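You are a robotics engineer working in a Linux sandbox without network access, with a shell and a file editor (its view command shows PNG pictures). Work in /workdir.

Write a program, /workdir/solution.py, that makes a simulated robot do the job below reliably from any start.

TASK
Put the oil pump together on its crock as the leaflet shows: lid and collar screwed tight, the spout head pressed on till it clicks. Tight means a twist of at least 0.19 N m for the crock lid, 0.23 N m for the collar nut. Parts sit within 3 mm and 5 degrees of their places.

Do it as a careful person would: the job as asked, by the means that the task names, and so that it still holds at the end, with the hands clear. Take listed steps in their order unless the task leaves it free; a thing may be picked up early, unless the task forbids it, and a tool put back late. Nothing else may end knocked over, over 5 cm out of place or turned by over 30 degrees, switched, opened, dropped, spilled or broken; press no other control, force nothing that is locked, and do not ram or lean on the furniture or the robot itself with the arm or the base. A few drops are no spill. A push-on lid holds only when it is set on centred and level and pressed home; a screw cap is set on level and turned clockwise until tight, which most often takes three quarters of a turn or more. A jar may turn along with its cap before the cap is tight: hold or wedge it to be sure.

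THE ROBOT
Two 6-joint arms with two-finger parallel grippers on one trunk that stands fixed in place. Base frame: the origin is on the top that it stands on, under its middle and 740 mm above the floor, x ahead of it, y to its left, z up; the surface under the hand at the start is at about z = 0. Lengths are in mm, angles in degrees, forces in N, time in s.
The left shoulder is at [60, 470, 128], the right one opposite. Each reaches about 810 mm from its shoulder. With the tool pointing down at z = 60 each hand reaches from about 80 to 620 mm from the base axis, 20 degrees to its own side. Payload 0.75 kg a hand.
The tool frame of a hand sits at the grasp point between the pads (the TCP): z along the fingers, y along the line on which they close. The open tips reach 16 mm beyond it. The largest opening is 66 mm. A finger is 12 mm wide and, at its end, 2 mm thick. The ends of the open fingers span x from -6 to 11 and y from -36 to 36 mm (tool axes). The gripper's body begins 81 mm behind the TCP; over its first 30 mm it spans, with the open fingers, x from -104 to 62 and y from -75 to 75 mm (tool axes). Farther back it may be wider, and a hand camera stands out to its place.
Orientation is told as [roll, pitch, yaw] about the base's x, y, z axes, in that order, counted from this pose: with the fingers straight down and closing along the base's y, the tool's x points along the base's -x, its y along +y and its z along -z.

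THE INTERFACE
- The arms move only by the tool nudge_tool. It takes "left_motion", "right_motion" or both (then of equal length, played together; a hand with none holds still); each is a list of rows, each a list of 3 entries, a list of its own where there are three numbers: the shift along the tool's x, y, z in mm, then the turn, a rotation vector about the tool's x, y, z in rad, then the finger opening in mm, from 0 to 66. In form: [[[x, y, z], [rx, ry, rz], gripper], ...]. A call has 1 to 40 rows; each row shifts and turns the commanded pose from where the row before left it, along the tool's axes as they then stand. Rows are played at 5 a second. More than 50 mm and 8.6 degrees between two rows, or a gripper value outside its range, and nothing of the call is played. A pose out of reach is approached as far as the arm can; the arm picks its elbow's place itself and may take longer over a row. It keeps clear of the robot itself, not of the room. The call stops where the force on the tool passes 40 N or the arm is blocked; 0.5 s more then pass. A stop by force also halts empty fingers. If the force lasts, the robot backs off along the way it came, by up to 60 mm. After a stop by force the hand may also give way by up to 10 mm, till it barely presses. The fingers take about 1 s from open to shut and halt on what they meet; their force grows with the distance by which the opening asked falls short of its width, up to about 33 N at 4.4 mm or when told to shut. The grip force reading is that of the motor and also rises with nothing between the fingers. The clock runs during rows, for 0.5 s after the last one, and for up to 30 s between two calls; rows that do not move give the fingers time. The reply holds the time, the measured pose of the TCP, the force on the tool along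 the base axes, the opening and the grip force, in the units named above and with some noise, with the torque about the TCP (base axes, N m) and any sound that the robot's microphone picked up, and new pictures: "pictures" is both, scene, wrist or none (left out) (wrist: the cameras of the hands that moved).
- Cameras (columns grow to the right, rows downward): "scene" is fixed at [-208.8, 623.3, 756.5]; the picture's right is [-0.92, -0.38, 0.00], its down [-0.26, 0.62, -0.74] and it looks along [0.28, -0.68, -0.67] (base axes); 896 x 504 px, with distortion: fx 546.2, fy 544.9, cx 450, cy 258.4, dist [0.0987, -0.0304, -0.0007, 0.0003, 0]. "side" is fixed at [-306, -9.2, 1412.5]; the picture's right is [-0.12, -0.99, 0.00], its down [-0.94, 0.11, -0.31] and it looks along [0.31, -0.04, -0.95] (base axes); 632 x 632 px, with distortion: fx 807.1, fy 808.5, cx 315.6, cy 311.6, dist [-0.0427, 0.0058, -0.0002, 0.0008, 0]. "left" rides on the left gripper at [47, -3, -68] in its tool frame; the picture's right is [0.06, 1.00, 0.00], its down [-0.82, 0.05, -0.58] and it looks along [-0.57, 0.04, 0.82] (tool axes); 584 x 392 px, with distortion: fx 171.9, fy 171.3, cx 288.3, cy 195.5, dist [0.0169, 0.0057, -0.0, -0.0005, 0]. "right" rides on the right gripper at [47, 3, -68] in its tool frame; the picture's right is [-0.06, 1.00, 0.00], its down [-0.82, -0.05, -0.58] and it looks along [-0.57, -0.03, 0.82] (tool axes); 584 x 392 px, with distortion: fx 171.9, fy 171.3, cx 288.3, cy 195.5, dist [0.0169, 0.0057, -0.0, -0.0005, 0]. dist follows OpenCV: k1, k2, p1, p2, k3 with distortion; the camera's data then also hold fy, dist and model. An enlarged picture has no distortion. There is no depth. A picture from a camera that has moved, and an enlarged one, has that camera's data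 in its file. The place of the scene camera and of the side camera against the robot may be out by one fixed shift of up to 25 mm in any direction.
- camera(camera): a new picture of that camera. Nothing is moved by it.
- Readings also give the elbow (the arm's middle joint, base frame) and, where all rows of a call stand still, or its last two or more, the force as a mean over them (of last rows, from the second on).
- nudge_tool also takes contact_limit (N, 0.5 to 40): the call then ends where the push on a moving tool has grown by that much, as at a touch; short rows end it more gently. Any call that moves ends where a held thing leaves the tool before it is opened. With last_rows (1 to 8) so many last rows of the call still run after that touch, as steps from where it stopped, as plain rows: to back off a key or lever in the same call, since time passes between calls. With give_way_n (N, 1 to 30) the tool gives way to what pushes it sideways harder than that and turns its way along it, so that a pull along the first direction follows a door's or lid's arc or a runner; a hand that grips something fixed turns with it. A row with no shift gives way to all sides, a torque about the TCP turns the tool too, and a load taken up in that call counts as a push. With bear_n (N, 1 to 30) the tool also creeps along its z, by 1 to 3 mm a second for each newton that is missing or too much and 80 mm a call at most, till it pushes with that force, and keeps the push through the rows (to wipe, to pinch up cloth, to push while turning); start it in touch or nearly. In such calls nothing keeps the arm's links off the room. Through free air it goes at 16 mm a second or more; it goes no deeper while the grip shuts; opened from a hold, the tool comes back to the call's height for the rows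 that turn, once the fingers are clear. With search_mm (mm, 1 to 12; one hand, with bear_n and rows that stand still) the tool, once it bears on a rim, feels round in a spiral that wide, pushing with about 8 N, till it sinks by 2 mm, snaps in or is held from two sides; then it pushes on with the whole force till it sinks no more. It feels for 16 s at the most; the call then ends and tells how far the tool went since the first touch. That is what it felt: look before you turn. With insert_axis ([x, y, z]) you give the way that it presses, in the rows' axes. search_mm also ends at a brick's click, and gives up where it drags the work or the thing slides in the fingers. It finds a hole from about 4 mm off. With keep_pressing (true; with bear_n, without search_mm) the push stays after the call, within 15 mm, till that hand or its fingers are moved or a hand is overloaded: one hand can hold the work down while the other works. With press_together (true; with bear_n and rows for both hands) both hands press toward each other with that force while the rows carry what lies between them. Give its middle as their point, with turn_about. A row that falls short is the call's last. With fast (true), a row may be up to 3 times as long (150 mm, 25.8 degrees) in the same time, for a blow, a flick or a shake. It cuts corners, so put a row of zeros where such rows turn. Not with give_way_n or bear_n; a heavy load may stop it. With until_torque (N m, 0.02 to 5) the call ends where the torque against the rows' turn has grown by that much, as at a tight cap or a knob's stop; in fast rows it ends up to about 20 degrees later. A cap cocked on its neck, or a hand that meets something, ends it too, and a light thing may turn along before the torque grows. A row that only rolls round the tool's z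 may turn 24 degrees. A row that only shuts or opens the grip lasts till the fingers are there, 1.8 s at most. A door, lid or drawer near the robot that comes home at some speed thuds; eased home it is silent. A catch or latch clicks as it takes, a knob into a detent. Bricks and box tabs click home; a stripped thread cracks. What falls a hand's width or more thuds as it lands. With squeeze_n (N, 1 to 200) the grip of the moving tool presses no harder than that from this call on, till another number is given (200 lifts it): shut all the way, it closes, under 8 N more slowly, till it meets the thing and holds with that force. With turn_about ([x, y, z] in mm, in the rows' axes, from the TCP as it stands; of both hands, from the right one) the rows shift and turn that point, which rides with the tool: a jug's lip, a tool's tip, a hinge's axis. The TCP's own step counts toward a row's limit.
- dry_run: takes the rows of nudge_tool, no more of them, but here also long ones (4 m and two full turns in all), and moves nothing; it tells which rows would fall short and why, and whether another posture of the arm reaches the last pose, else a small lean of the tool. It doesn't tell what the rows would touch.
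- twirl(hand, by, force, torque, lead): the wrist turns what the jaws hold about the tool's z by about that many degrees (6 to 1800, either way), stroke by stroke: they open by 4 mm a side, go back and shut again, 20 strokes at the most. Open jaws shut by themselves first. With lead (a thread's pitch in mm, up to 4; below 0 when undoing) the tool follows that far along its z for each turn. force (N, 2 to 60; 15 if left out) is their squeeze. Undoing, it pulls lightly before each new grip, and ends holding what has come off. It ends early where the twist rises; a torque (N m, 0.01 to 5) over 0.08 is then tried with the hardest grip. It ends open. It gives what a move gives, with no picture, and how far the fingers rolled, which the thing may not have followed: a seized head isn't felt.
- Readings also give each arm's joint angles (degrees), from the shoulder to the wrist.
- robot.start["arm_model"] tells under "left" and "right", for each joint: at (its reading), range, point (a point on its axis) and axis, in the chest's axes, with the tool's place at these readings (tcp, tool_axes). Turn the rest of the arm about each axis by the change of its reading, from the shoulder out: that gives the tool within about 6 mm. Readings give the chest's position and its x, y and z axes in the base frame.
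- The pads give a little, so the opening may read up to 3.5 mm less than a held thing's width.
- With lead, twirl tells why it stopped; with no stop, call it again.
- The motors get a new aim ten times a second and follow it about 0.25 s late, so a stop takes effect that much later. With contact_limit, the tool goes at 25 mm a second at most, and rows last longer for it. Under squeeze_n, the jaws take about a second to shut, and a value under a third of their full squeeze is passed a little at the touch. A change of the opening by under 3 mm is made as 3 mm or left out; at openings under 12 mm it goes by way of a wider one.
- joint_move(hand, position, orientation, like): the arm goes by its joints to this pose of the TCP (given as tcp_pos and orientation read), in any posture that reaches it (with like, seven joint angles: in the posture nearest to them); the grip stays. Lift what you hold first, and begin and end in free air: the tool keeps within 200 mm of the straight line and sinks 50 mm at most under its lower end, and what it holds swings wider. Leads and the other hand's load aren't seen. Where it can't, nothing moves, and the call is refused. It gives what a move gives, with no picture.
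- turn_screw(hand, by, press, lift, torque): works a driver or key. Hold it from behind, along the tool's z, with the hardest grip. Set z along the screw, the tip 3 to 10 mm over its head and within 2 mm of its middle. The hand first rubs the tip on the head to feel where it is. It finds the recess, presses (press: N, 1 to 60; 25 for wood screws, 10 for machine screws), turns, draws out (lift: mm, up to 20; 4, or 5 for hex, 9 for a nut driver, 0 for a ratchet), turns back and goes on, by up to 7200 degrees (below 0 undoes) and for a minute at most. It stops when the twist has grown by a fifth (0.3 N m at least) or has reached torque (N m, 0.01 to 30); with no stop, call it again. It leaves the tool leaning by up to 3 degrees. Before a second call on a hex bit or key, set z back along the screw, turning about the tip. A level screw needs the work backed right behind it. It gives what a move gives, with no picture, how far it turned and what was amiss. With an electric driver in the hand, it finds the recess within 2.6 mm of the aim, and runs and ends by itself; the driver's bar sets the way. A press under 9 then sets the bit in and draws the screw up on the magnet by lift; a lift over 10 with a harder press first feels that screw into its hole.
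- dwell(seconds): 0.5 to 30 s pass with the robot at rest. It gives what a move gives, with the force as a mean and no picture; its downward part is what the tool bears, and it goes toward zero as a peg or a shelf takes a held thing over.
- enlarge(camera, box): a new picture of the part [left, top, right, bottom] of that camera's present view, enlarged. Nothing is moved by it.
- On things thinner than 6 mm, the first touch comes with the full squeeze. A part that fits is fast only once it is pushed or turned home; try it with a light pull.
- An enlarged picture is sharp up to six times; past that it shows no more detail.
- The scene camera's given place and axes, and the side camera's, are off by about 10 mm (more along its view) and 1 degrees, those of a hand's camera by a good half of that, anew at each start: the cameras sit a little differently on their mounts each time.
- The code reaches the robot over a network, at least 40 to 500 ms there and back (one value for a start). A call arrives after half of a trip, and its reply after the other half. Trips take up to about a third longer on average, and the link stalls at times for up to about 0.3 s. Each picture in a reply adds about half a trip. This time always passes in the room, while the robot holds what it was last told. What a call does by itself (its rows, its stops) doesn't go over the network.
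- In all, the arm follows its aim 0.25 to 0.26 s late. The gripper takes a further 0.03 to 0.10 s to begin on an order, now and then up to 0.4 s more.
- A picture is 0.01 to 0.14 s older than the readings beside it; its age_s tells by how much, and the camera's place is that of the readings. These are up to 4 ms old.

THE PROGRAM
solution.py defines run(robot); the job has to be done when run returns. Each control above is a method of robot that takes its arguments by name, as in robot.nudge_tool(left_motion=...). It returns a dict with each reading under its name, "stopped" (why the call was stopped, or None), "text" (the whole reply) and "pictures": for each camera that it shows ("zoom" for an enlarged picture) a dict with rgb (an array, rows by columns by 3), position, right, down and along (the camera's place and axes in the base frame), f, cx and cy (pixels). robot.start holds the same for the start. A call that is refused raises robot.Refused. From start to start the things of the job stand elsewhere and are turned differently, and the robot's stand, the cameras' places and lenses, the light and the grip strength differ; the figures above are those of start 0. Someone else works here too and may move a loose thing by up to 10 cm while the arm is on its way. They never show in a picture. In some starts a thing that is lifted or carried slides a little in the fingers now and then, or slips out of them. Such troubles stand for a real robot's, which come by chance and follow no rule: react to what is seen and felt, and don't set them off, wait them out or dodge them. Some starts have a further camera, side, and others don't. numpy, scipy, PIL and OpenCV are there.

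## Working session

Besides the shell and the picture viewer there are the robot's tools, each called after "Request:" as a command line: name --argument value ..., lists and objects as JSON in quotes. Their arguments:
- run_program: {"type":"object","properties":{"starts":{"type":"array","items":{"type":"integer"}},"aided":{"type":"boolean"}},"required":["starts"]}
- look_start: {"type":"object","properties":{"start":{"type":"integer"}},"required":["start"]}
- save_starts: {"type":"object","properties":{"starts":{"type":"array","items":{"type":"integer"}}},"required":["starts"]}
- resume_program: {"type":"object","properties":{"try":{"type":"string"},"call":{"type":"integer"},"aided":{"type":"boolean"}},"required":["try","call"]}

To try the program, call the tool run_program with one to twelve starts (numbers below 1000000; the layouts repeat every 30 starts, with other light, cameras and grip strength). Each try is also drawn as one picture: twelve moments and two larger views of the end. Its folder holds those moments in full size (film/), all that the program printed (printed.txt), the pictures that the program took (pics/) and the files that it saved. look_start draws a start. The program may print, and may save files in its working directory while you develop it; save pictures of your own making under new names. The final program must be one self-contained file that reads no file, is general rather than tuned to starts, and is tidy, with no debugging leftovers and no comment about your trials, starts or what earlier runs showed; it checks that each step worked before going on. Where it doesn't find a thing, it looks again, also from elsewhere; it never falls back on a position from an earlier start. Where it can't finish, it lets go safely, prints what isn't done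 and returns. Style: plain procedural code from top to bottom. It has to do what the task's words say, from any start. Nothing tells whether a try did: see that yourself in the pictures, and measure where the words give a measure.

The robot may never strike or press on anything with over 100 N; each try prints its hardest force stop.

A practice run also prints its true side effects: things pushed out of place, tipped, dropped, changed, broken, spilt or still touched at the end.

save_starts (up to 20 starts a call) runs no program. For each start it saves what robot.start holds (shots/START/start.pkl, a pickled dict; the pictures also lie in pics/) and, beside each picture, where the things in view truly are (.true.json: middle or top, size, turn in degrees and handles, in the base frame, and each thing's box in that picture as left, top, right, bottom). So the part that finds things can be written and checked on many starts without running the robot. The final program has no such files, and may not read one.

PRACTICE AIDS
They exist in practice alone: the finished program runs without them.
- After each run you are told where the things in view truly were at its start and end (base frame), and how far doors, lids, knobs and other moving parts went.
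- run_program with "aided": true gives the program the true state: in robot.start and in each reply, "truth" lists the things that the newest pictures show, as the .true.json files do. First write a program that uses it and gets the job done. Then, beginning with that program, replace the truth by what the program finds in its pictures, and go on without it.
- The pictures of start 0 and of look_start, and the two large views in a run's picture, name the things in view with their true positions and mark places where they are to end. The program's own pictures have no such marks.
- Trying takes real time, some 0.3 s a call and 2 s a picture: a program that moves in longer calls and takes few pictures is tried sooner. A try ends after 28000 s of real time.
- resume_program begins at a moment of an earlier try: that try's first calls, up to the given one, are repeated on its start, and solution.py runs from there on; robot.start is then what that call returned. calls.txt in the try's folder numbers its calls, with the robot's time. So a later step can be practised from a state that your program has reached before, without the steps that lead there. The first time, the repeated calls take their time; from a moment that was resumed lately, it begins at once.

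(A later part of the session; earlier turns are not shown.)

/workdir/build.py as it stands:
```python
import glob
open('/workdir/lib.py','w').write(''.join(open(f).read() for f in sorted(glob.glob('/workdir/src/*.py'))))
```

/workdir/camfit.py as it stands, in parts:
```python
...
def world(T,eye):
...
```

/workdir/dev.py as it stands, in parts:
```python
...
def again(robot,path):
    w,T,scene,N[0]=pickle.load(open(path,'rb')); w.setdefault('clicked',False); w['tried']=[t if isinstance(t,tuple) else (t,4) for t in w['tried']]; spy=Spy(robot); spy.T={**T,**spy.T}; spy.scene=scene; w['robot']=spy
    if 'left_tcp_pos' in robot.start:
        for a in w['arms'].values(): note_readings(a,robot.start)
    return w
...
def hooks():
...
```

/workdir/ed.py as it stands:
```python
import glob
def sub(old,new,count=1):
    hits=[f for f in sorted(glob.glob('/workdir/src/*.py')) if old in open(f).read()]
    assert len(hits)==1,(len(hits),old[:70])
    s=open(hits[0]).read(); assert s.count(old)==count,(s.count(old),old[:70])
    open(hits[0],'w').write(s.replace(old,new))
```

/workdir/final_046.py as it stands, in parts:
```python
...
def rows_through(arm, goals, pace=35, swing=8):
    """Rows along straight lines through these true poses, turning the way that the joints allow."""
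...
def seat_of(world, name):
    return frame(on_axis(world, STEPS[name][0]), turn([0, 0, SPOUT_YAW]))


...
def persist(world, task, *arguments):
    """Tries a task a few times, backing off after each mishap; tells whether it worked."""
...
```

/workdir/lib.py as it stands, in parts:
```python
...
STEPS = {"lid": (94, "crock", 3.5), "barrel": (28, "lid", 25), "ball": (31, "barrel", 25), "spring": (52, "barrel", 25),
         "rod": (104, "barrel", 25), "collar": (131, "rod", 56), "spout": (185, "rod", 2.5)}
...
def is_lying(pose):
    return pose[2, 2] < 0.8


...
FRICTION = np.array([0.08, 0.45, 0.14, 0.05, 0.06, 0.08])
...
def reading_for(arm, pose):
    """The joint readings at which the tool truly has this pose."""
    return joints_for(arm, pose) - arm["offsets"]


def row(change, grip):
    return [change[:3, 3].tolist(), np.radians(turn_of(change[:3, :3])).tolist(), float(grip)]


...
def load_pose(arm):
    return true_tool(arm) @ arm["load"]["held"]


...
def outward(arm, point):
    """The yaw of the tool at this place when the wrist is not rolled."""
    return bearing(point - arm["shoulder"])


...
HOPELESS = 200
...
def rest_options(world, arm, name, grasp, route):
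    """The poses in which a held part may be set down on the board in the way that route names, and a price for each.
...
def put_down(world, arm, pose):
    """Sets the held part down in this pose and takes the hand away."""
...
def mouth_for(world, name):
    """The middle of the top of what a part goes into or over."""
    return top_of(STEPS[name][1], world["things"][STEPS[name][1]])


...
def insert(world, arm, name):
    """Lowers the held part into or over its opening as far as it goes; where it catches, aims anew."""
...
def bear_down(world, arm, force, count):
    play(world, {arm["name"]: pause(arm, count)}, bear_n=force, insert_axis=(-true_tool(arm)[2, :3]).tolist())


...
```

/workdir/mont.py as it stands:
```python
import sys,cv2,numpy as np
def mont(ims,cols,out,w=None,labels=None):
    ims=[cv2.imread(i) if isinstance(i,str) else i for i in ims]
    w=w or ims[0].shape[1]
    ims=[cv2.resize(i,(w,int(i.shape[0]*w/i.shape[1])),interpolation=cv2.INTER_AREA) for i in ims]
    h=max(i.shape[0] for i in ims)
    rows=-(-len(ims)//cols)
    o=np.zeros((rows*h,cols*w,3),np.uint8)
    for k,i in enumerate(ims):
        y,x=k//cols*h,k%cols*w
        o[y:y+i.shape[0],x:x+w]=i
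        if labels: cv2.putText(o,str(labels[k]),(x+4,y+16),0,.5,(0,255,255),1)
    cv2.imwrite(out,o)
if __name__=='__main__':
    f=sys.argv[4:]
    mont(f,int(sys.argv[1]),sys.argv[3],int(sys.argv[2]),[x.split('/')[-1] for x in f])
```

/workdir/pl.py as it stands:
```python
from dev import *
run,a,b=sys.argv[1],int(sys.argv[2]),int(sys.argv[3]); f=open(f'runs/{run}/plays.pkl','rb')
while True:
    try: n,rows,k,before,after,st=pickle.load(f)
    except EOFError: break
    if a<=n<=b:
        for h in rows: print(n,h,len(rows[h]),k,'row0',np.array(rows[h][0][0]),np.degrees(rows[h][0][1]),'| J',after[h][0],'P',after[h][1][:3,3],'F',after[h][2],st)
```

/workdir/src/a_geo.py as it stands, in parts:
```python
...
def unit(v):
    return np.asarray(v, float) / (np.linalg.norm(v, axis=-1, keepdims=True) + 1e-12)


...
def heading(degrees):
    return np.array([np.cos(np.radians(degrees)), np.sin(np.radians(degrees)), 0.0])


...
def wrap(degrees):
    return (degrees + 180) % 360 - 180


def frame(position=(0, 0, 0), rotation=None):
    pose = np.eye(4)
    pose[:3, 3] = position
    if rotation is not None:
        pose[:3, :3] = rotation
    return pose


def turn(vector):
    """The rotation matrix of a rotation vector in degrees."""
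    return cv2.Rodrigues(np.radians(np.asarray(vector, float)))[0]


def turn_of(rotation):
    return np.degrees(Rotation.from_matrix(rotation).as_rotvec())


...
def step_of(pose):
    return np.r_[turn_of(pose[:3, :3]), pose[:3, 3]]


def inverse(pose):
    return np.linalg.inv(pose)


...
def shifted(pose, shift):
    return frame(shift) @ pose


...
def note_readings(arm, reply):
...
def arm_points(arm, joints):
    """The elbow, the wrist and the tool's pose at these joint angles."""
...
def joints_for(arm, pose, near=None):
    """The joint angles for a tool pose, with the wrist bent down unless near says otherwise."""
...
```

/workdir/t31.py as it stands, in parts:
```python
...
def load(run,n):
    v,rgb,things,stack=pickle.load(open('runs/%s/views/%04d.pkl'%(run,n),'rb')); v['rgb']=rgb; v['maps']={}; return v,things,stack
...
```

```bash
cd /workdir && cat res.py && cat dev.py | head -120 && ls runs | tail -15 && python pl.py runs/048_326* 640 650 2>&1 | cut -c1-220 | head -40
```

```text
import sys
# usage: python res.py STEPS run/w_file ...   (STEPS: how many steps to go on for)
open('/workdir/solution.py','w').write('''import sys; sys.path.insert(0,'/workdir')
import dev, lib
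from dev import *
FILES=%r
def run(robot):
    def gap(f):
        w=pickle.load(open('/workdir/runs/'+f+'.pkl','rb'))[0]
        return sum(np.linalg.norm(a['read'][:3,3]+a['bias']-robot.start[h+'_tcp_pos']) for h,a in w['arms'].items())
    f=min(FILES,key=gap); print(f,'%%.1f'%%gap(f)); hooks(); w=again(robot,'/workdir/runs/'+f+'.pkl')
    names=list(lib.STEPS); names=names[names.index(f.split('_')[-2]):][:%d]
    try:
        for n in names:
            if not lib.persist(w,lib.mount,n): print('FAILED',n); break
        lib.persist(w,lib.retire)
    except Exception: log(traceback.format_exc()); print(traceback.format_exc()[-900:])
'''%(sys.argv[2:],int(sys.argv[1])))
import sys,pickle,time,os,traceback
sys.path.insert(0,'/workdir')
import lib
from lib import *
from mont import mont
np.set_printoptions(suppress=True,linewidth=220,precision=1,legacy='1.25')
NAMES={'crock lid':'lid','collar nut':'collar','spout head':'spout','pump barrel':'barrel','valve ball':'ball','pump spring':'spring','piston rod':'rod','stoneware crock':'crock','blue drying board':'blue','green drying board':'green'}
LOG=open('trace.txt','w') if '/runs/' in os.getcwd() else sys.stdout
N=[0]; SPY=[False]; Q=[False]; BEST={}
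def log(*a): print('[%d]'%N[0],*a,file=LOG,flush=True)
def short(r): return ' | '.join(l for l in r['text'].split('\n') if not l.startswith(('left_','right_','chest','clock','truth','left joints allow','right joints allow')))[:400]
class Spy:
    def __init__(s,robot):
        s.robot=robot; s.start=robot.start; s.Refused=robot.Refused; s.T={}; s.eat(robot.start); s.scene=(robot.start.get('pictures') or {}).get('scene'); s.seen=set()
    def eat(s,r):
        for t in r.get('truth',[]) or []: s.T[NAMES.get(t['name'],t['name'])]=t
    def __getattr__(s,n):
        f=getattr(s.robot,n)
        def g(**k):
            r=f(**k); N[0]+=1; s.eat(r); s.last=r
            if n=='nudge_tool':
                t=short(r)
                if r['stopped'] or any(x in t for x in('heard','short','reach','clear')): log('   !!',r['stopped'],t)
            return r
        return g
def keep(world,name):
    spy=world['robot']; pickle.dump(({k:v for k,v in world.items() if k!='robot'},spy.T,spy.scene,N[0]),open(name+'.pkl','wb')); log('KEPT',name)
def again(robot,path):
    w,T,scene,N[0]=pickle.load(open(path,'rb')); w.setdefault('clicked',False); w['tried']=[t if isinstance(t,tuple) else (t,4) for t in w['tried']]; spy=Spy(robot); spy.T={**T,**spy.T}; spy.scene=scene; w['robot']=spy
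    if 'left_tcp_pos' in robot.start:
        for a in w['arms'].values(): note_readings(a,robot.start)
    return w
def draw(v,items,gamma=.7):
    im=(255*(v['rgb']/255)**gamma).astype(np.uint8)[...,::-1].copy()
    for n,pose in items:
        A=inverse(eye_pose(v))@pose; eye=inverse(A)[:3,3]
        P=outline(SHAPES[n],eye,max(.5,7*np.linalg.norm(eye)/v['focal'][0]))[0]; L=carry(A,P)
        for u in project(v,L[L[:,2]>10]):
            if np.abs(u).max()<5000: cv2.circle(im,tuple(np.round(u*16).astype(int)),12,(255,0,255),-1,cv2.LINE_AA,4)
    return im
def peek(w,at,z=4):
    spy=w['robot']; v=make_view(spy.scene); u=project(v,carry(inverse(v['given']),np.array(at,float))); W,H=896/z,504/z
    x,y=np.clip(u[0]-W/2,0,896-W),np.clip(u[1]-H/2,0,504-H)
    r=spy.enlarge(camera='scene',box=[int(x),int(y),int(x+W),int(y+H)]); os.makedirs('s',exist_ok=True); cv2.imwrite('s/%04d.jpg'%N[0],r['pictures']['zoom']['rgb'][...,::-1])
def tr(w,*names):
    for n in names:
        t=w['robot'].T.get(n)
        if t: log('  truth',n,t['centre'],'yaw',t['yaw'],'tilt',t['tilt'],t['foot_top_z'],{k:v for k,v in t.items() if k not in('name','centre','yaw','tilt','foot_top_z','size','box')})
def hook(name):
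    def deco(f):
        old=getattr(lib,name); new=lambda *a,**k:f(old,*a,**k); setattr(lib,name,new); globals()[name]=new
    return deco
def hooks():
    os.makedirs('s',exist_ok=True); os.makedirs('views',exist_ok=True); PL=open('plays.pkl','wb')
    @hook('look')
    def _(old,w,arm,box):
        v=old(w,arm,box); v['n']=N[0]; v['items']={}
        pickle.dump((dict(v,rgb=None,maps={}),v['rgb'],dict(w['things']),list(w['stack'])),open('views/%04d.pkl'%N[0],'wb')); return v
    @hook('refit')
    def _(old,views,parts,about,dev,reaches,hiders=()):
        c,s=old(views,parts,about,dev,reaches,hiders)
        if len(views)==1:
            v=views[0]; key=(v['n'],parts[-1][0],len(parts))
            if s<BEST.get(key,0):
                if not Q[0]: log('  (fit)',key[1],step_of(inverse(about)@c@about),'%.2f'%s)
                return c,s
            BEST[key]=s; v['items'].update({n:c@p for n,p in parts}); im=draw(v,v['items'].items()); cv2.putText(im,str(v['n']),(4,16),0,.5,(0,0,255),1); cv2.imwrite('s/%04d.jpg'%v['n'],im)
            log('  fit','+'.join(n for n,p in parts),step_of(inverse(about)@c@about),'%.2f'%s,'at',(c@parts[-1][1])[:3,3])
        return c,s
    @hook('fit_resting')
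    def _(old,w,views,name,pose,reaches):
        s,p=old(w,views,name,pose,reaches)
        if len(views)<=3: log('  score',name,len(views),'%.2f'%s,p[:3,3],'tilt %.0f'%angle(p[:3,2],UP),'sunk %.1f'%(100*misplaced(w,name,p)))
        return s,p
    @hook('fit_coil')
    def _(old,w,v,near):
        s,p=old(w,v,near); log('  coil %.2f'%s,centre_of('spring',p),'tilt %.0f yaw %.0f'%(angle(p[:3,2],UP),bearing(p[:3,2])))
        if s>.6: cv2.imwrite('s/%04dc.jpg'%v['n'],draw(v,[('spring',p)]))
        return s,p
    @hook('plan_grasp')
    def _(old,w,arm,name,d):
        t=time.process_time(); o=old(w,arm,name,d)
        if 'tool' not in o: log('plan',name,arm['name'],'NONE'); return o
        log('plan',name,arm['name'],'price %.1f'%o['price'],o['route'],'depth %.0f'%carry(o['held'],o['height']*UP)[2],'lean %.0f'%angle(o['held'][:3,2],-UP),'tilt %.0f'%angle(o['tool'][:3,2],-UP),o['height'],o['opening'],reading_for(arm,o['tool']),'%.1fs'%(time.process_time()-t)); return o
    J=[]
    @hook('jog')
    def _(old,w,arm,change):
        r=old(w,arm,change); J.append((true_tool(arm),arm['force'].copy())); return r
    @hook('settle')
    def _(old,w,arm,goal,held,across,along):
        J.clear(); m=miss(arm,goal,held)
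        try: old(w,arm,goal,held,across,along)
        finally: log('  settle',len(J),m[3:],'->',miss(arm,goal,held))
    @hook('glide')
    def _(old,w,arm,begin,end,held,stride):
        J.clear(); ok=old(w,arm,begin,end,held,stride); way=end[:3,3]-begin[:3,3]; n=max(1,int(np.ceil(np.linalg.norm(way)/stride))); lag=[];lat=[]
        for k,(T,F) in enumerate(J[:n]):
            d=begin[:3,3]+way*(k+1)/n-(T@held)[:3,3]; lag.append(d@unit(way)); lat.append(np.linalg.norm(d-lag[-1]*unit(way)))
        log('  glide',ok,'%.0f->%.0f now %.1f'%(begin[2,3],end[2,3],(true_tool(arm)@held)[2,3]),'lag',np.array(lag),'lat %.1f'%max(lat),'Fz',[int(F[2]) for T,F in J]); return ok
    @hook('set_grip')
    def _(old,w,arm,opening,*a):
        old(w,arm,opening,*a); log('  grip',opening,'->',arm['width'],w['robot'].last[arm['name']+'_grasp_force'])
    @hook('screw')
    def _(old,w,arm,deg,**k):
        j=arm['joints'][5]; t,s=old(w,arm,deg,**k); log('  screw %.1f did %.1f twist %.2f'%(deg,j-arm['joints'][5],t),true_tool(arm)[:3,3],'F',arm['force'],'Tq',np.round(w['robot'].last[arm['name']+'_torque'],2).tolist())
        if SPY[0] and 'truth' in w['robot'].last:
            w['robot'].eat(w['robot'].robot.camera(camera=arm['name'])); N[0]+=1; T=w['robot'].T; log('     yaws',*['%s %s'%(n,T[n]['yaw']) for n in('crock','lid','collar') if n in T],T['crock']['centre'][:2])
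        return t,s
    @hook('mount')
    def _(old,w,name):
        keep(w,'w_%s_%d'%(name,N[0])); log('=====',name)
        try: old(w,name)
        except Exception as e: log('  EXC',repr(e)); raise
        finally: tr(w,name,'crock')
    @hook('is_on_stack')
    def _(old,w,arm,name):
        Q[0]=name=='spout'; r=old(w,arm,name); Q[0]=False; log('  on_stack',name,r,off_seat(w,name)); tr(w,name); return r
    @hook('sign_in_barrel')
    def _(old,w,arm,name):
        r=old(w,arm,name); log('  bore %s %.2f'%(name,r)); return r
046_start28
046_start29
047_start185
048_start318
048_start319
048_start320
048_start321
048_start322
048_start323
048_start324
048_start325
048_start326
048_start327
048_start328
048_start329
Traceback (most recent call last):
  File "/workdir/pl.py", line 2, in <module>
    run,a,b=sys.argv[1],int(sys.argv[2]),int(sys.argv[3]); f=open(f'runs/{run}/plays.pkl','rb')
                                                             ~~~~^^^^^^^^^^^^^^^^^^^^^^^^^^^^^^
FileNotFoundError: [Errno 2] No such file or directory: 'runs/runs/048_326*/plays.pkl'
```

```bash
cd /workdir && cat pl.py; sed -n 120,170p dev.py; python pl.py 048_start326 636 652 2>&1 | cut -c1-220 | head -60; ls runs/048_start326/*.pkl; grep -n "" runs/048_start326/trace.txt | sed -n '/\[63[0-9]\]/,$p' | cut -c1-260 | head -60
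```

```text
from dev import *
run,a,b=sys.argv[1],int(sys.argv[2]),int(sys.argv[3]); f=open(f'runs/{run}/plays.pkl','rb')
while True:
    try: n,rows,k,before,after,st=pickle.load(f)
    except EOFError: break
    if a<=n<=b:
        for h in rows: print(n,h,len(rows[h]),k,'row0',np.array(rows[h][0][0]),np.degrees(rows[h][0][1]),'| J',after[h][0],'P',after[h][1][:3,3],'F',after[h][2],st)
        r=old(w,arm,name); log('  bore %s %.2f'%(name,r)); return r
    @hook('lift_off')
    def _(old,w,arm,h):
        z=true_tool(arm)[2,3]; old(w,arm,h); log('  lift_off',h,'from %.1f by %.1f'%(z,true_tool(arm)[2,3]-z))
    @hook('share_found')
    def _(old,s):
        r=old(s)
        if len(s)>30: log('  calibration support %.2f'%r)
        return r
    @hook('play')
    def _(old,w,rows,**k):
        b={h:(w['arms'][h]['joints'].copy(),w['arms'][h]['read'].copy(),w['arms'][h]['lag'].copy()) for h in rows}
        r=old(w,rows,**k)
        pickle.dump((N[0],rows,k,b,{h:(w['arms'][h]['joints'].copy(),w['arms'][h]['read'].copy(),w['arms'][h]['force'].copy()) for h in rows},r['stopped']),PL); PL.flush()
        if 'bear_n' in k and not any(any(x[1]) for x in list(rows.values())[0]):
            a=w['arms'][list(rows)[0]]; log('  bear',k['bear_n'],true_tool(a)[:3,3],a['force'],w['clicked'])
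        return r
    @hook('new_world')
    def _(old,robot):
        w=old(robot); w['robot']=Spy(robot); return w
636 left 10 {'bear_n': 14, 'insert_axis': [-0.9928021011154249, -0.00743698751588007, -0.11953526357308054]} row0 [0. 0. 0.] [0. 0. 0.] | J [ 51.6  24.7 104.9 107.6  80.8  48.3] P [206.6 -17.5 210.2] F [-1.4  2.8 15.3] N
637 left 10 {'bear_n': 17, 'insert_axis': [-0.9918982453585711, -0.002005582074294075, -0.12701908712918297]} row0 [0. 0. 0.] [0. 0. 0.] | J [ 51.6  25.4 104.9 107.9  81.3  47.2] P [206.7 -17.8 206. ] F [-0.8  3.2 18.6] 
638 left 8 {'bear_n': 1, 'insert_axis': [-0.9911598154349777, 0.004849171227283349, -0.13258471180837236]} row0 [0. 0. 0.] [0. 0. 0.] | J [ 51.7  24.9 105.  107.4  80.3  48.8] P [206.6 -18.3 206.2] F [0.4 0.3 5. ] None
639 left 3 {'squeeze_n': 200} row0 [0. 0. 0.] [0. 0. 0.] | J [ 51.7  24.9 105.  107.4  80.4  48.7] P [206.6 -18.2 206.3] F [-0.9  0.8  1.1] None
640 left 5 {} row0 [8.7 0.1 1.1] [-0.  0. -0.] | J [ 51.6  22.6 104.3 105.7  78.2  53.8] P [207.6 -18.9 219.6] F [ 0.4 -1.8 -7. ] None
641 left 4 {} row0 [7.2 0.8 0.7] [-0.1  0.6  0.7] | J [ 51.6  20.8 103.1 105.9  78.7  54.6] P [206.6 -18.1 242.7] F [ 3.6 -4.6 -6. ] None
642 left 31 {} row0 [30.5  0.5  3.5] [-0.5 -0.1 -0.1] | J [ 74.2  39.1  21.3   0.4 116.9   0.6] P [196.4 -16.9 272.6] F [ 2.2 -9.5  8.8] None
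644 left 13 {} row0 [-0. -0.  0.] [ 0. -0. -0.] | J [ 56.9  31.5  21.6  -0.4 116.7   4.1] P [324.7  66.2 336.3] F [ 3.8 -6.4  7.5] stopped in row 13 (left hand): the arm was blocked; the commanded pose is now the measure
645 left 12 {} row0 [-0. -0.  0.] [ 0. -0. -0.] | J [ 56.9  31.4  21.7  -0.4 116.6   4.1] P [324.7  66.3 336.3] F [ 3.6 -6.   6.8] None
646 left 12 {} row0 [-0. -0.  0.] [ 0. -0. -0.] | J [ 56.9  31.5  21.6  -0.4 116.7   4.1] P [324.7  66.3 336.4] F [ 2.6 -5.5  6.9] None
647 left 12 {} row0 [-0. -0.  0.] [ 0. -0. -0.] | J [ 56.9  31.6  21.4  -0.4 116.8   4.1] P [324.7  66.3 336.5] F [ 3.1 -5.4  5.7] None
648 left 12 {} row0 [-0. -0.  0.] [ 0. -0. -0.] | J [ 56.9  31.6  21.3  -0.4 116.9   4.1] P [324.7  66.3 336.6] F [ 2.8 -4.8  5.1] None
649 left 12 {} row0 [-0. -0.  0.] [ 0. -0. -0.] | J [ 56.9  31.6  21.4  -0.4 116.8   4. ] P [324.7  66.4 336.6] F [ 2.7 -4.5  5.3] None
runs/048_start326/plays.pkl
runs/048_start326/w_ball_221.pkl
runs/048_start326/w_barrel_156.pkl
runs/048_start326/w_collar_383.pkl
runs/048_start326/w_lid_34.pkl
runs/048_start326/w_rod_322.pkl
runs/048_start326/w_spout_536.pkl
runs/048_start326/w_spout_583.pkl
runs/048_start326/w_spring_268.pkl
692:[632]   glide True 210->195 now 198.8 lag [ 1.5  1.2 -2.4  0.2  2.4  3.8] lat 1.3 Fz [2, 3, 1, 2, 4, 7]
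693:[633]   glide True 195->192 now 194.6 lag [2.3] lat 0.6 Fz [6]
694:[634]   bear 8 [208.7 -16.6 214.6] [-0.8  1.9 10.7] False
695:[635]   bear 11 [208.6 -16.6 213.8] [-2.2  3.4 12.8] False
696:[636]   bear 14 [208.8 -16.1 213.1] [-1.4  2.8 15.3] False
697:[637]    !! None heard: snap
698:[637]   bear 17 [208.9 -16.4 208.9] [-0.8  3.2 18.6] True
699:[638]   bear 1 [208.8 -16.9 209.1] [0.4 0.3 5. ] True
700:[639]   grip 66 -> 66.0 0.0
701:[641]   lift_off 35 from 209.2 by 36.3
702:[643]   fit crock+lid+barrel+rod+collar [-0.  -0.  -0.  -1.1 -0.1  0.4] 0.63 at [202.4 -24.  132.3]
703:[643]   fit crock+lid+barrel+rod+collar+spout [-0.  -0.1  0.  -0.6  0.7  3.4] 0.56 at [202.6 -23.2 189.4]
704:[643]   fit crock+lid+barrel+rod+collar+spout [-0.  -0.  -0.  -1.2 -0.1 -0.6] 0.62 at [202.4 -24.1 193.3]
705:[643]   fit spout [ 0.3  0.3  2.3  0.5 -0.3  0.7] 0.78 at [202.  -23.8 187.1]
706:[643]   fit crock+lid+barrel+rod+collar [-0.  -0.  -0.   0.1  0.  -0.4] 0.76 at [202.4 -24.  131.8]
707:[643]   on_stack spout True [-0.3 -0.3 -0.7 -0.5  0.3  1.2]
708:[643]   truth spout [167.0, -25.0, 202.0] yaw -92.0 tilt 0 [185.0, 219.0] {}
709:[643]   truth spout [167.0, -25.0, 202.0] yaw -92.0 tilt 0 [185.0, 219.0] {}
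710:[643]   truth crock [197.0, -26.0, 54.0] yaw -101.0 tilt 0 [0.0, 108.0] {}
711:[644]    !! stopped in row 13 (left hand): the arm was blocked; the commanded pose is now the measured one stops so far: 1 | stopped in row 13 (left hand): the arm was blocked; the commanded pose is now the measured one
712:[645]    !! None left hand out of reach, approached as far as the arm can: row 2 (row 2: joint 3, 5 at its end (1 is at the shoulder); short by 31.0 mm and 1.0 degrees) | stops so far: 1
713:[646]    !! None left hand out of reach, approached as far as the arm can: row 2 (row 2: joint 3, 5 at its end (1 is at the shoulder); short by 31.0 mm and 1.0 degrees) | stops so far: 1
714:[647]    !! None left hand out of reach, approached as far as the arm can: row 2 (row 2: joint 3, 5 at its end (1 is at the shoulder); short by 31.0 mm and 1.0 degrees) | stops so far: 1
715:[648]    !! None left hand out of reach, approached as far as the arm can: row 2 (row 2: joint 3, 5 at its end (1 is at the shoulder); short by 31.0 mm and 1.0 degrees) | stops so far: 1
716:[649]    !! None left hand out of reach, approached as far as the arm can: row 2 (row 2: joint 3, 5 at its end (1 is at the shoulder); short by 31.0 mm and 1.0 degrees) | stops so far: 1
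```

```bash
cd /workdir && cat > t54.py <<'EOF'
from dev import *
import glob
# least spare reach of commanded rows, over the plays of hooked runs
for run in sorted(glob.glob(sys.argv[1])):
    w=pickle.load(open(sorted(glob.glob(run+'/w_*.pkl'))[0],'rb'))[0]; f=open(run+'/plays.pkl','rb'); out=[]
    while True:
        try: n,rows,k,before,after,st=pickle.load(f)
        except EOFError: break
        for h in rows:
            a=w['arms'][h]; P=before[h][1].copy(); sp=[]; J=[]; j=before[h][0]
            for r in rows[h]:
                P=P@frame(r[0],turn(np.degrees(r[1]))); sp.append(a['links'][:2].sum()-np.linalg.norm(P[:3,3]-a['links'][2]*P[:3,2]-a['shoulder']))
                j=j+wrap(joints_for(a,P,j)-j); J.append(j)
            J=np.array(J); lee=np.minimum(J-a['limits'][:,0],a['limits'][:,1]-J).min(0)
            if min(sp)<8 or lee.min()<1: out.append((n,h,len(sp),round(min(sp),1),round(sp[-1],1),int(lee.argmin()),round(lee.min(),1)))
    print(run,out)
EOF
python t54.py 'runs/048_*'; grep -h "" runs/048_start326/calls.txt | sed -n '640,648p' | cut -c1-200
```

```text
runs/048_start318 [(597, 'left', 13, 7.9, 199.5, 4, 12.8)]
runs/048_start319 []
runs/048_start320 [(895, 'left', 6, 6.4, 9.9, 4, 12.0), (903, 'left', 6, 6.9, 56.9, 4, 9.5), (1007, 'left', 6, 6.3, 9.9, 4, 12.0), (1065, 'left', 14, 7.1, 209.6, 4, 10.8)]
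runs/048_start321 []
runs/048_start322 [(866, 'left', 2, 7.4, 7.4, 4, 10.5), (867, 'left', 2, 4.6, 4.6, 4, 8.3), (868, 'left', 2, 4.3, 4.3, 4, 8.2), (869, 'left', 2, 3.2, 3.2, 4, 7.2), (870, 'left', 23, 1.5, 376.8, 4, 5.3), (997, 'left', 14, 7.0, 228.6, 4, 15.7)]
runs/048_start323 []
runs/048_start324 [(601, 'left', 13, 8.0, 200.9, 4, 10.7)]
runs/048_start325 []
runs/048_start326 [(559, 'left', 38, 145.5, 209.0, 5, -7.0), (560, 'left', 2, 213.3, 213.3, 5, -0.2), (561, 'left', 2, 209.3, 209.3, 5, -0.2), (562, 'left', 2, 204.1, 204.1, 5, -0.3), (563, 'left', 2, 198.9, 198.9, 5, -0.3), (564, 'left', 2, 193.7, 193.7, 5, -0.4), (565, 'left', 12, 193.9, 375.3, 5, -0.0), (584, 'left', 31, 228.8, 267.4, 5, 0.2), (642, 'left', 31, 1.2, 10.3, 4, 8.3), (644, 'left', 13, 2.3, 201.0, 4, 9.1), (645, 'left', 12, 2.5, 201.0, 4, 9.3), (646, 'left', 12, 2.5, 201.0, 4, 9.4), (647, 'left', 12, 2.5, 201.0, 4, 9.3), (648, 'left', 12, 2.4, 201.0, 4, 9.2), (649, 'left', 12, 2.3, 201.0, 4, 9.1)]
runs/048_start327 []
runs/048_start328 []
runs/048_start329 []
640 953.4 s nudge_tool
641 954.8 s nudge_tool
642 961.7 s nudge_tool
643 961.8 s enlarge
644 966.7 s nudge_tool
645 967.8 s nudge_tool
646 968.8 s nudge_tool
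647 969.8 s nudge_tool
648 970.9 s nudge_tool
```

```bash
cd /workdir && cp -r src src_bak12 && cat > e8.py <<'EOF'
from ed import sub
sub('''    arm["width"] = reply[hand + "_gripper_width"]
''','''    arm["overstretched"] = reply[hand + "_joint angles"][3] < arm["crook"]
    arm["width"] = reply[hand + "_gripper_width"]
''')
sub('''def joints_for(arm, pose, near=None):
    """The joint angles for a tool pose, with the wrist bent down unless near says otherwise."""
    mirror = -arm["side"]
    upper, fore, hand = arm["links"]
    wrist = pose[:3, 3] - hand * pose[:3, 2] - arm["shoulder"]
''','''def wrist_of(arm, tool):
    """Where the wrist is at a pose of the tool, counted from the shoulder."""
    return tool[:3, 3] - arm["links"][2] * tool[:3, 2] - arm["shoulder"]


def spare_reach(arm, tool):
    return arm["links"][:2].sum() - np.linalg.norm(wrist_of(arm, tool))


def joints_for(arm, pose, near=None):
    """The joint angles for a tool pose, with the wrist bent down unless near says otherwise."""
    mirror = -arm["side"]
    upper, fore, _ = arm["links"]
    wrist = wrist_of(arm, pose)
''')
sub('''def true_tool(arm, joints=None):''','''def allowed_joints(arm, position, near):
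    """Joint angles that give the tool about this position and its attitude at near, clear of stops and full stretch."""
    pose = frame(position, arm_points(arm, near)[2][:3, :3])
    pose = shifted(pose, min(spare_reach(arm, pose) - 8, 0) * unit(wrist_of(arm, pose)))
    return np.clip(near + wrap(joints_for(arm, pose, near) - near), *(arm["limits"] + [1.5, -1.5]).T)


def true_tool(arm, joints=None):''')
sub('''        begin, end = here[:3, 3], arm_points(arm, final)[2][:3, 3]
        turns = [arm_points(arm, joints + share * (final - joints))[2][:3, :3] for share in np.linspace(0, 1, 17)]
        sweep = 16 * max(np.linalg.norm(turn_of(a.T @ b)) for a, b in zip(turns, turns[1:]))
        count = int(max(np.linalg.norm(end - begin) / pace, sweep / swing)) + 1
        for share in np.arange(1, count + 1) / count:
            pose = frame(begin + share * (end - begin), arm_points(arm, joints + share * (final - joints))[2][:3, :3])
            rows.append(row(inverse(here) @ pose, arm["grip"]))
            here = pose
        arm["lag"] = np.clip(arm["lag"] + final - joints, -FRICTION, FRICTION)
        joints = final
''','''        line = np.linspace(here[:3, 3], arm_points(arm, final)[2][:3, 3], 25)
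        path = np.array([joints] + [allowed_joints(arm, *at) for at in zip(line, np.linspace(joints, final, 25))][1:])
        poses = [arm_points(arm, angles)[2] for angles in path]
        steps = np.array([step_of(inverse(a) @ b) for a, b in zip(poses, poses[1:])]).reshape(-1, 2, 3)
        progress = np.r_[0, np.cumsum((np.linalg.norm(steps, axis=2) / [swing, pace]).max(1))]
        for mark in np.linspace(0, progress[-1], int(progress[-1]) + 2)[1:]:
            pose = arm_points(arm, [np.interp(mark, progress, angles) for angles in path.T])[2]
            rows.append(row(inverse(here) @ pose, arm["grip"]))
            here = pose
        arm["lag"] = np.clip(arm["lag"] + path[-1] - joints, -FRICTION, FRICTION)
        joints = path[-1]
''')
sub('''def move(world, arm, *goals, pace=35):
    """Takes the tool through these poses; it comes to rest some millimetres off the last."""
''','''def bend_elbow(world, arm):
    """Draws the hand in a little, to bring back an elbow that has passed through the straight posture."""
    pose = shifted(arm["read"], -30 * heading(outward(arm, arm["read"][:3, 3])))
    angles = Rotation.from_matrix(pose[:3, :3] @ turn([0, 180, 0])).as_euler("xyz", degrees=True)
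    note_readings(arm, world["robot"].joint_move(hand=arm["name"], position=(pose[:3, 3] + arm["bias"]).tolist(),
                                                 orientation=angles.tolist(),
                                                 like=np.insert(joints_for(arm, pose), 2, 0).tolist()))


def move(world, arm, *goals, pace=35):
    """Takes the tool through these poses; it comes to rest some millimetres off the last."""
    if arm["overstretched"]:
        bend_elbow(world, arm)
''')
sub('''    wrist = tool[:3, 3] - arm["links"][2] * tool[:3, 2] - arm["shoulder"]
    return tool[2, 3] - wrist[2]''','''    wrist = wrist_of(arm, tool)
    return tool[2, 3] - wrist[2]''')
sub('''    joints = reading_for(arm, tool)
    spare = arm["links"][:2].sum() - np.linalg.norm(tool[:3, 3] - arm["links"][2] * tool[:3, 2] - arm["shoulder"])
''','''    joints, spare = reading_for(arm, tool), spare_reach(arm, tool)
''')
sub('''    """A price for the hand's camera not having the opening in view, or a finger or the flange hiding the part's foot."""''',
'''    """A price for the hand's camera having a poor view, or none, of the part's foot and the opening."""''')
sub('''    return 25 * (name == "barrel" and np.hypot(*camera[:2, 3]) < 30)''',
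'''    return 25 * (camera[2, 3] < 0 or name == "barrel" and np.hypot(*camera[:2, 3]) < 30)''')
sub('''        if load_pose(arm)[2, 3] < max(mouth_for(world, name)[2] - STEPS[name][2], lowest[2, 3] + 4):
            return
        print(f"The {name} caught on its way in; aiming again.")
''','''        if name == "spout":
            bear_down(world, arm, 8, 10)
        if load_pose(arm)[2, 3] < max(mouth_for(world, name)[2] - STEPS[name][2], lowest[2, 3] + 4):
            return
        print(f"The {name} caught on its way in; aiming again.")
        if name == "spout":
            bear_down(world, arm, 1, 8)
''')
sub('''"spout": (185, "rod", 2.5)}''','''"spout": (185, "rod", 5)}''')
sub('''            put_down(world, arm, arm["load"]["home"])''','''            put_down(world, arm, refuge(world, arm))''')
sub('''def plan_rest(world, arm, name, route):''','''def refuge(world, arm):
    """Where to leave the held part after a mishap: where it stood, or on the board if it had fallen over."""
    load = arm["load"]
    for route in ("upright", "lying") if is_lying(load["home"]) else ():
        poses, prices = rest_options(world, arm, load["name"], load, route)
        if prices.min() < HOPELESS:
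            return poses[prices.argmin()]
    return load["home"]


def plan_rest(world, arm, name, route):''')
sub('''    for count in range(6):
        try:''','''    for count in range(8):
        try:''')
EOF
python e8.py && python build.py && cat t52.py && python t52.py 'runs/04[1-8]_*' 2>&1 | tail -70
```

```text
import glob,re,sys
for f in sorted(glob.glob('runs/04[0-9]_*/trace.txt')):
    L=open(f).read().split('\n'); ins=False; plan=rod=None; gl=[]; bears=[]; stack=None
    for l in L:
        if '=====' in l: ins='spout' in l
        if not ins: continue
        if ' plan spout' in l and 'NONE' not in l: plan=re.search(r'(left|right).*?(straight|upright|lying).*?lean (\d+) tilt (\d+) ([\d.]+)',l).groups()
        m=re.search(r'  fit crock\+lid\+barrel\+rod\+collar \[(.*?)\] ([\d.]+)',l)
        if m and not bears: stack=(m.group(1).split()[3:],m.group(2))
        m=re.search(r'  fit rod .* at \[(.*?)\]',l)
        if m: rod=float(m.group(1).split()[2]); gl=[]
        m=re.search(r'glide (\w+) (\d+)->(\d+) now ([\d.]+)',l)
        if m and rod and int(m.group(2))>int(m.group(3)) and 185<int(m.group(3))<205: gl.append(float(m.group(4)))
        m=re.search(r'bear (\d+) \[(.*?)\].* (True|False)',l)
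        if m: bears.append((int(m.group(1)),float(m.group(2).split()[2]),m.group(3)))
        if 'grip 66' in l and bears and gl:
            print(f[5:17],plan,stack,'in %.1f'%(rod+95-gl[-1]),'sink',[round(bears[0][1]-b[1],1) for b in bears[1:-1]],bears[-1][2]); bears=[]; gl=[]
040_start152 ('left', 'straight', '60', '25', '24.5') (['0.4', '1.', '0.6'], '0.88') in 8.4 sink [0.9, 1.5, 6.0] True
040_start157 ('left', 'straight', '12', '11', '24.5') (['-0.7', '0.9', '-0.1'], '0.85') in 10.7 sink [] True
040_start160 ('left', 'straight', '60', '24', '24.5') (['-1.5', '1.4', '-0.7'], '0.86') in 8.9 sink [0.5, 1.7, 6.1] True
040_start161 ('left', 'straight', '0', '1', '24.5') (['-0.7', '2.', '0.6'], '0.77') in 8.8 sink [1.0, 1.9, 6.0] True
040_start163 ('left', 'straight', '72', '18', '24.5') (['3.5', '1.', '1.7'], '0.77') in 8.0 sink [1.2, 1.7, 6.0] True
040_start168 ('left', 'straight', '36', '43', '24.5') (['-0.6', '0.3', '-0.6'], '0.78') in 8.3 sink [0.3, 0.7, 5.3] True
043_start180 ('left', 'straight', '12', '8', '24.5') (['0.2', '1.6', '-3.'], '0.68') in 8.3 sink [0.1, 0.9, 4.8] True
043_start215 ('left', 'straight', '0', '1', '24.5') (['1.', '1.7', '0.1'], '0.80') in 10.2 sink [4.3] True
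043_start245 ('left', 'straight', '0', '0', '24.5') (['-0.2', '1.5', '-0.6'], '0.79') in 8.5 sink [0.3, 1.2, 5.1] True
044_start185 ('left', 'straight', '0', '0', '24.5') (['1.', '0.9', '-0.1'], '0.73') in 2.9 sink [0.4, 1.5, 5.3] True
044_start192 ('left', 'straight', '0', '0', '24.5') (['0.6', '0.1', '0.'], '0.80') in 9.2 sink [0.5, 1.3, 5.5] True
044_start193 ('left', 'straight', '12', '13', '24.5') (['-0.4', '-0.', '0.1'], '0.79') in 8.3 sink [0.2, 0.8, 4.8] True
044_start194 ('left', 'straight', '0', '0', '24.5') (['-0.7', '0.9', '0.'], '0.84') in 3.1 sink [0.9, 1.7, 5.9] True
044_start195 ('left', 'straight', '36', '45', '24.5') (['-0.9', '1.', '1.1'], '0.80') in 8.3 sink [0.4, 1.0, 5.2] True
044_start196 ('left', 'straight', '12', '4', '24.5') (['0.3', '1.1', '-0.4'], '0.87') in 7.3 sink [0.1, 0.5, 0.8, 4.8] True
044_start197 ('left', 'straight', '0', '3', '24.5') (['-0.2', '0.2', '-0.2'], '0.78') in 2.6 sink [0.9, 5.5] True
044_start198 ('left', 'straight', '0', '1', '24.5') (['-0.1', '1.4', '-0.5'], '0.80') in 8.0 sink [4.4] True
044_start199 ('left', 'straight', '12', '13', '24.5') (['-0.2', '1.', '-0.'], '0.82') in 8.7 sink [0.5, 4.4] True
044_start210 ('left', 'straight', '12', '10', '24.5') (['-0.1', '1.', '-1.1'], '0.85') in 9.1 sink [0.6, 1.4, 5.3] True
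044_start211 ('left', 'straight', '36', '47', '24.5') (['-0.8', '1.7', '0.9'], '0.80') in 6.0 sink [0.4, 1.4, 5.4] True
044_start212 ('left', 'straight', '0', '1', '24.5') (['-0.4', '-0.6', '-0.'], '0.82') in 9.3 sink [0.1, 1.3, 5.4] True
045_start185 ('left', 'straight', '0', '0', '24.5') (['0.6', '1.1', '-0.5'], '0.83') in 8.6 sink [1.1, 2.0, 5.9] True
045_start196 ('left', 'straight', '12', '3', '24.5') (['0.2', '0.7', '-0.5'], '0.80') in 7.6 sink [0.7, 1.3, 5.4] True
045_start198 ('left', 'straight', '0', '1', '24.5') (['-0.', '1.2', '0.1'], '0.84') in 7.2 sink [0.6, 1.5, 5.5] True
045_start211 ('left', 'straight', '36', '47', '24.5') (['-1.4', '1.7', '1.5'], '0.77') in 6.4 sink [0.8, 1.5, 5.5] True
045_start213 ('left', 'straight', '12', '2', '24.5') (['0.1', '0.6', '-0.3'], '0.88') in 7.6 sink [0.1, 0.5, 4.5] True
045_start214 ('left', 'straight', '12', '12', '24.5') (['-1.1', '0.5', '0.5'], '0.90') in 4.3 sink [0.6, 1.3, 1.9, 6.1] True
045_start216 ('left', 'straight', '12', '10', '24.5') (['0.2', '0.3', '-0.1'], '0.86') in 8.1 sink [0.4, 0.8, 5.1] True
045_start217 ('left', 'straight', '0', '0', '24.5') (['0.1', '0.2', '0.'], '0.76') in 3.1 sink [1.0, 2.0, 6.1] True
045_start218 ('left', 'straight', '12', '12', '24.5') (['0.1', '0.6', '0.'], '0.80') in 3.2 sink [1.0, 1.6, 5.6] True
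045_start219 ('left', 'straight', '0', '26', '24.5') (['-0.6', '0.9', '0.9'], '0.78') in 10.0 sink [4.3] True
045_start220 ('left', 'straight', '12', '12', '24.5') (['-0.7', '0.7', '0.7'], '0.85') in 9.4 sink [0.4, 1.1, 5.3] True
045_start221 ('left', 'straight', '0', '2', '24.5') (['-0.2', '0.1', '0.1'], '0.88') in 5.0 sink [] True
048_start318 ('left', 'straight', '12', '12', '24.5') (['-0.1', '1.1', '-0.1'], '0.81') in 9.0 sink [0.7, 1.2, 5.5] True
048_start319 ('left', 'straight', '12', '13', '24.5') (['-0.1', '1.7', '-1.8'], '0.78') in 6.8 sink [0.5, 1.3, 5.5] True
048_start320 ('left', 'straight', '96', '19', '7') (['-0.7', '-4.4', '5.7'], '0.78') in 3.2 sink [0.0, 0.2, 0.4, 2.3, 9.0, 13.5] False
048_start320 ('right', 'straight', '0', '1', '24.5') (['-4.5', '-3.6', '-0.6'], '0.75') in 8.7 sink [0.2, 0.5, 4.8] True
048_start321 ('left', 'straight', '12', '10', '24.5') (['-0.2', '0.3', '0.3'], '0.69') in 7.7 sink [0.7, 1.6, 2.0, 5.8] True
048_start323 ('left', 'straight', '12', '11', '24.5') (['-0.3', '-0.5', '0.6'], '0.82') in 8.1 sink [0.7, 1.3, 5.6] True
048_start324 ('left', 'straight', '12', '12', '24.5') (['-0.', '0.1', '0.1'], '0.86') in 4.4 sink [1.2, 1.9, 6.0] True
048_start325 ('left', 'straight', '12', '8', '24.5') (['-0.5', '1.', '-0.5'], '0.76') in 8.6 sink [4.4] True
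048_start326 ('left', 'straight', '96', '28', '24.5') (['2.2', '-0.', '1.6'], '0.70') in 8.4 sink [0.8, 1.5, 5.7] True
048_start328 ('left', 'straight', '12', '11', '24.5') (['-0.6', '0.5', '0.2'], '0.82') in 10.1 sink [4.4] True
048_start329 ('left', 'straight', '12', '12', '24.5') (['-0.3', '1.3', '-0.1'], '0.75') in 9.4 sink [0.3, 0.5, 4.7] True
```

```bash
cd /workdir && cat > t55.py <<'EOF'
from dev import *
import glob, importlib.util
spec=importlib.util.spec_from_file_location('old','/workdir/final_046.py'); old=importlib.util.module_from_spec(spec); spec.loader.exec_module(old)
w=pickle.load(open('runs/048_start326/w_spout_583.pkl','rb'))[0]
rng=np.random.default_rng(0); worst=np.zeros(3); n=[];dev_=[]; t=0
for k in range(400):
    a=dict(w['arms'][['left','right'][k%2]])
    def rnd():
        while True:
            j=rng.uniform([-20,-30,25,-120,10,-170],[100,50,170,120,122,170]); P=arm_points(a,j)[2]
            if 20<P[2,3]<330 and P[2,2]<-.3: return j,P
    a['joints'],a['read']=rnd(); goals=[true_tool(a,rnd()[0]) for _ in range(2)]
    if k%10==0: goals=[true_tool(a)]*2
    t0=time.process_time(); rows=rows_through(dict(a),goals); t+=time.process_time()-t0; ro=old.rows_through(dict(a),goals)
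    P=a['read'].copy()
    for r in rows:
        P=P@frame(r[0],turn(np.degrees(r[1]))); worst=np.maximum(worst,[np.linalg.norm(r[0]),np.degrees(np.linalg.norm(r[1])),-spare_reach(a,P)+100])
    n.append((len(rows),len(ro))); dev_.append(np.linalg.norm(step_of(inverse(P)@arm_points(a,reading_for(a,goals[-1]))[2])))
print(worst,np.mean(n,0),np.percentile(dev_,[50,90,99,100]),t/400)
EOF
python t55.py
cat > solution.py <<'EOF'
import sys; sys.path.insert(0,'/workdir')
import dev, lib
from dev import *
def run(robot):
    hooks(); w=again(robot,'/workdir/runs/048_start326/w_spout_583.pkl')
    print(robot.start['left_joint angles'], w['arms']['left']['overstretched'])
    w['things']['spout']=lib.seat_of(w,'spout'); w['stack'].append('spout')
    try:
        lib.bend_elbow(w,w['arms']['left']); r=w['robot'].last; print(r['text'][:900]); print(w['arms']['left']['overstretched'])
        print(lib.persist(w,lib.retire)); print(w['robot'].last['left_tcp_pos'],w['robot'].last['left_joint angles'])
    except Exception: print(traceback.format_exc()[-900:])
EOF
```

```text
[35.1  8.1 92. ] [37.6 40.1] [0.  0.  0.  2.3] 0.01606465660500004
```

Request:
resume_program --try "048_start326" --call 644 --aided true

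```text
start 326: the program ran to its end; ended at 971 s after 2 calls; force stops 0; side effects: none; picture: runs/049_start326/film.png
truly, at the start (base frame, mm): pump barrel middle [240.0, -252.0, 68.0], turned 33.0 degrees; valve ball middle [52.0, -201.0, 17.0], turned 117.0 degrees; pump spring middle [153.0, -122.0, 11.0], turned -180.0 degrees; piston rod middle [117.0, -290.0, 56.0], turned -90.0 degrees; crock lid middle [224.0, 131.0, 31.0], turned -50.0 degrees; collar nut middle [103.0, 184.0, 19.0], turned -52.0 degrees; spout head middle [78.0, 347.0, 15.0], turned 134.0 degrees; napkin middle [362.0, -571.0, 16.0], its own corners [[402.0, -603.0, 1.0], [350.0, -662.0, 16.0], [258.0, -541.0, 1.0], [460.0, -445.0, 1.0]], 34% lying open; oil pump leaflet middle [441.0, 18.0, 133.0], turned -87.0 degrees; blue drying board middle [153.0, 220.0, 4.0], turned -91.0 degrees; stoneware crock middle [187.0, -20.0, 54.0], turned -90.0 degrees; green drying board middle [167.0, -250.0, 15.0], turned -90.0 degrees
truly, at the end (base frame, mm): pump barrel middle [197.0, -27.0, 88.0], turned 145.0 degrees; valve ball middle [197.0, -27.0, 40.0], turned 96.0 degrees; pump spring middle [196.0, -26.0, 78.0], turned 140.0 degrees; piston rod middle [197.0, -26.0, 152.0], turned -43.0 degrees; crock lid middle [197.0, -26.0, 117.0], turned 6.0 degrees; collar nut middle [197.0, -26.0, 142.0], turned -103.0 degrees; spout head middle [167.0, -25.0, 202.0], turned -92.0 degrees; green drying board middle [167.0, -251.0, 15.0], turned -90.0 degrees; blue drying board middle [153.0, 220.0, 4.0], turned -91.0 degrees; stoneware crock middle [197.0, -26.0, 54.0], turned -101.0 degrees; napkin middle [362.0, -571.0, 16.0], its own corners [[402.0, -603.0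, 1.0], [350.0, -662.0, 16.0], [258.0, -541.0, 1.0], [460.0, -445.0, 1.0]], 34% lying open; oil pump leaflet middle [441.0, 18.0, 133.0], turned -87.0 degrees
[56.8, 41.3, 0.0, 1.8, -0.4, 126.7, 3.9] True
clock: 968.4
left_tcp_pos: [312.4, 86.7, 326.1]
left_orientation: [-0.2, -8.8, -52.6]
left_force: [8.0, -12.4, 7.8]
left_torque: [0.06, -0.03, -0.01]
left_gripper_width: 66.0
left_grasp_force: 0.1
left_joint angles: [56.8, 20.4, 0.0, 43.0, -0.5, 107.9, 4.0]
left_elbow: [148.0, 336.0, 388.9]
right_tcp_pos: [221.1, -326.2, 267.9]
right_orientation: [-1.3, -0.5, 42.9]
right_force: [-0.5, 0.4, 0.4]
right_torque: [0.0, 0.01, 0.01]
right_gripper_width: 65.5
right_grasp_force: 0.1
right_joint angles: [42.9, -26.9, 0.0, 108.2, -1.3, 98.2, -0.2]
right_elbow: [-0.2, -526.0, 423.1]
chest position: [0.0, 0.1, 128.0]
chest axes: [[1.0, 0.0, 0.0], [0.0, 1.0, 0.0], [0.0, 0.0, 1.0]]
stops so far: 1
False
True
[217.5, 317.4, 266.7] [43.6, -26.1, 0.0, 108.0, 0.6, 97.9, -2.2]
```

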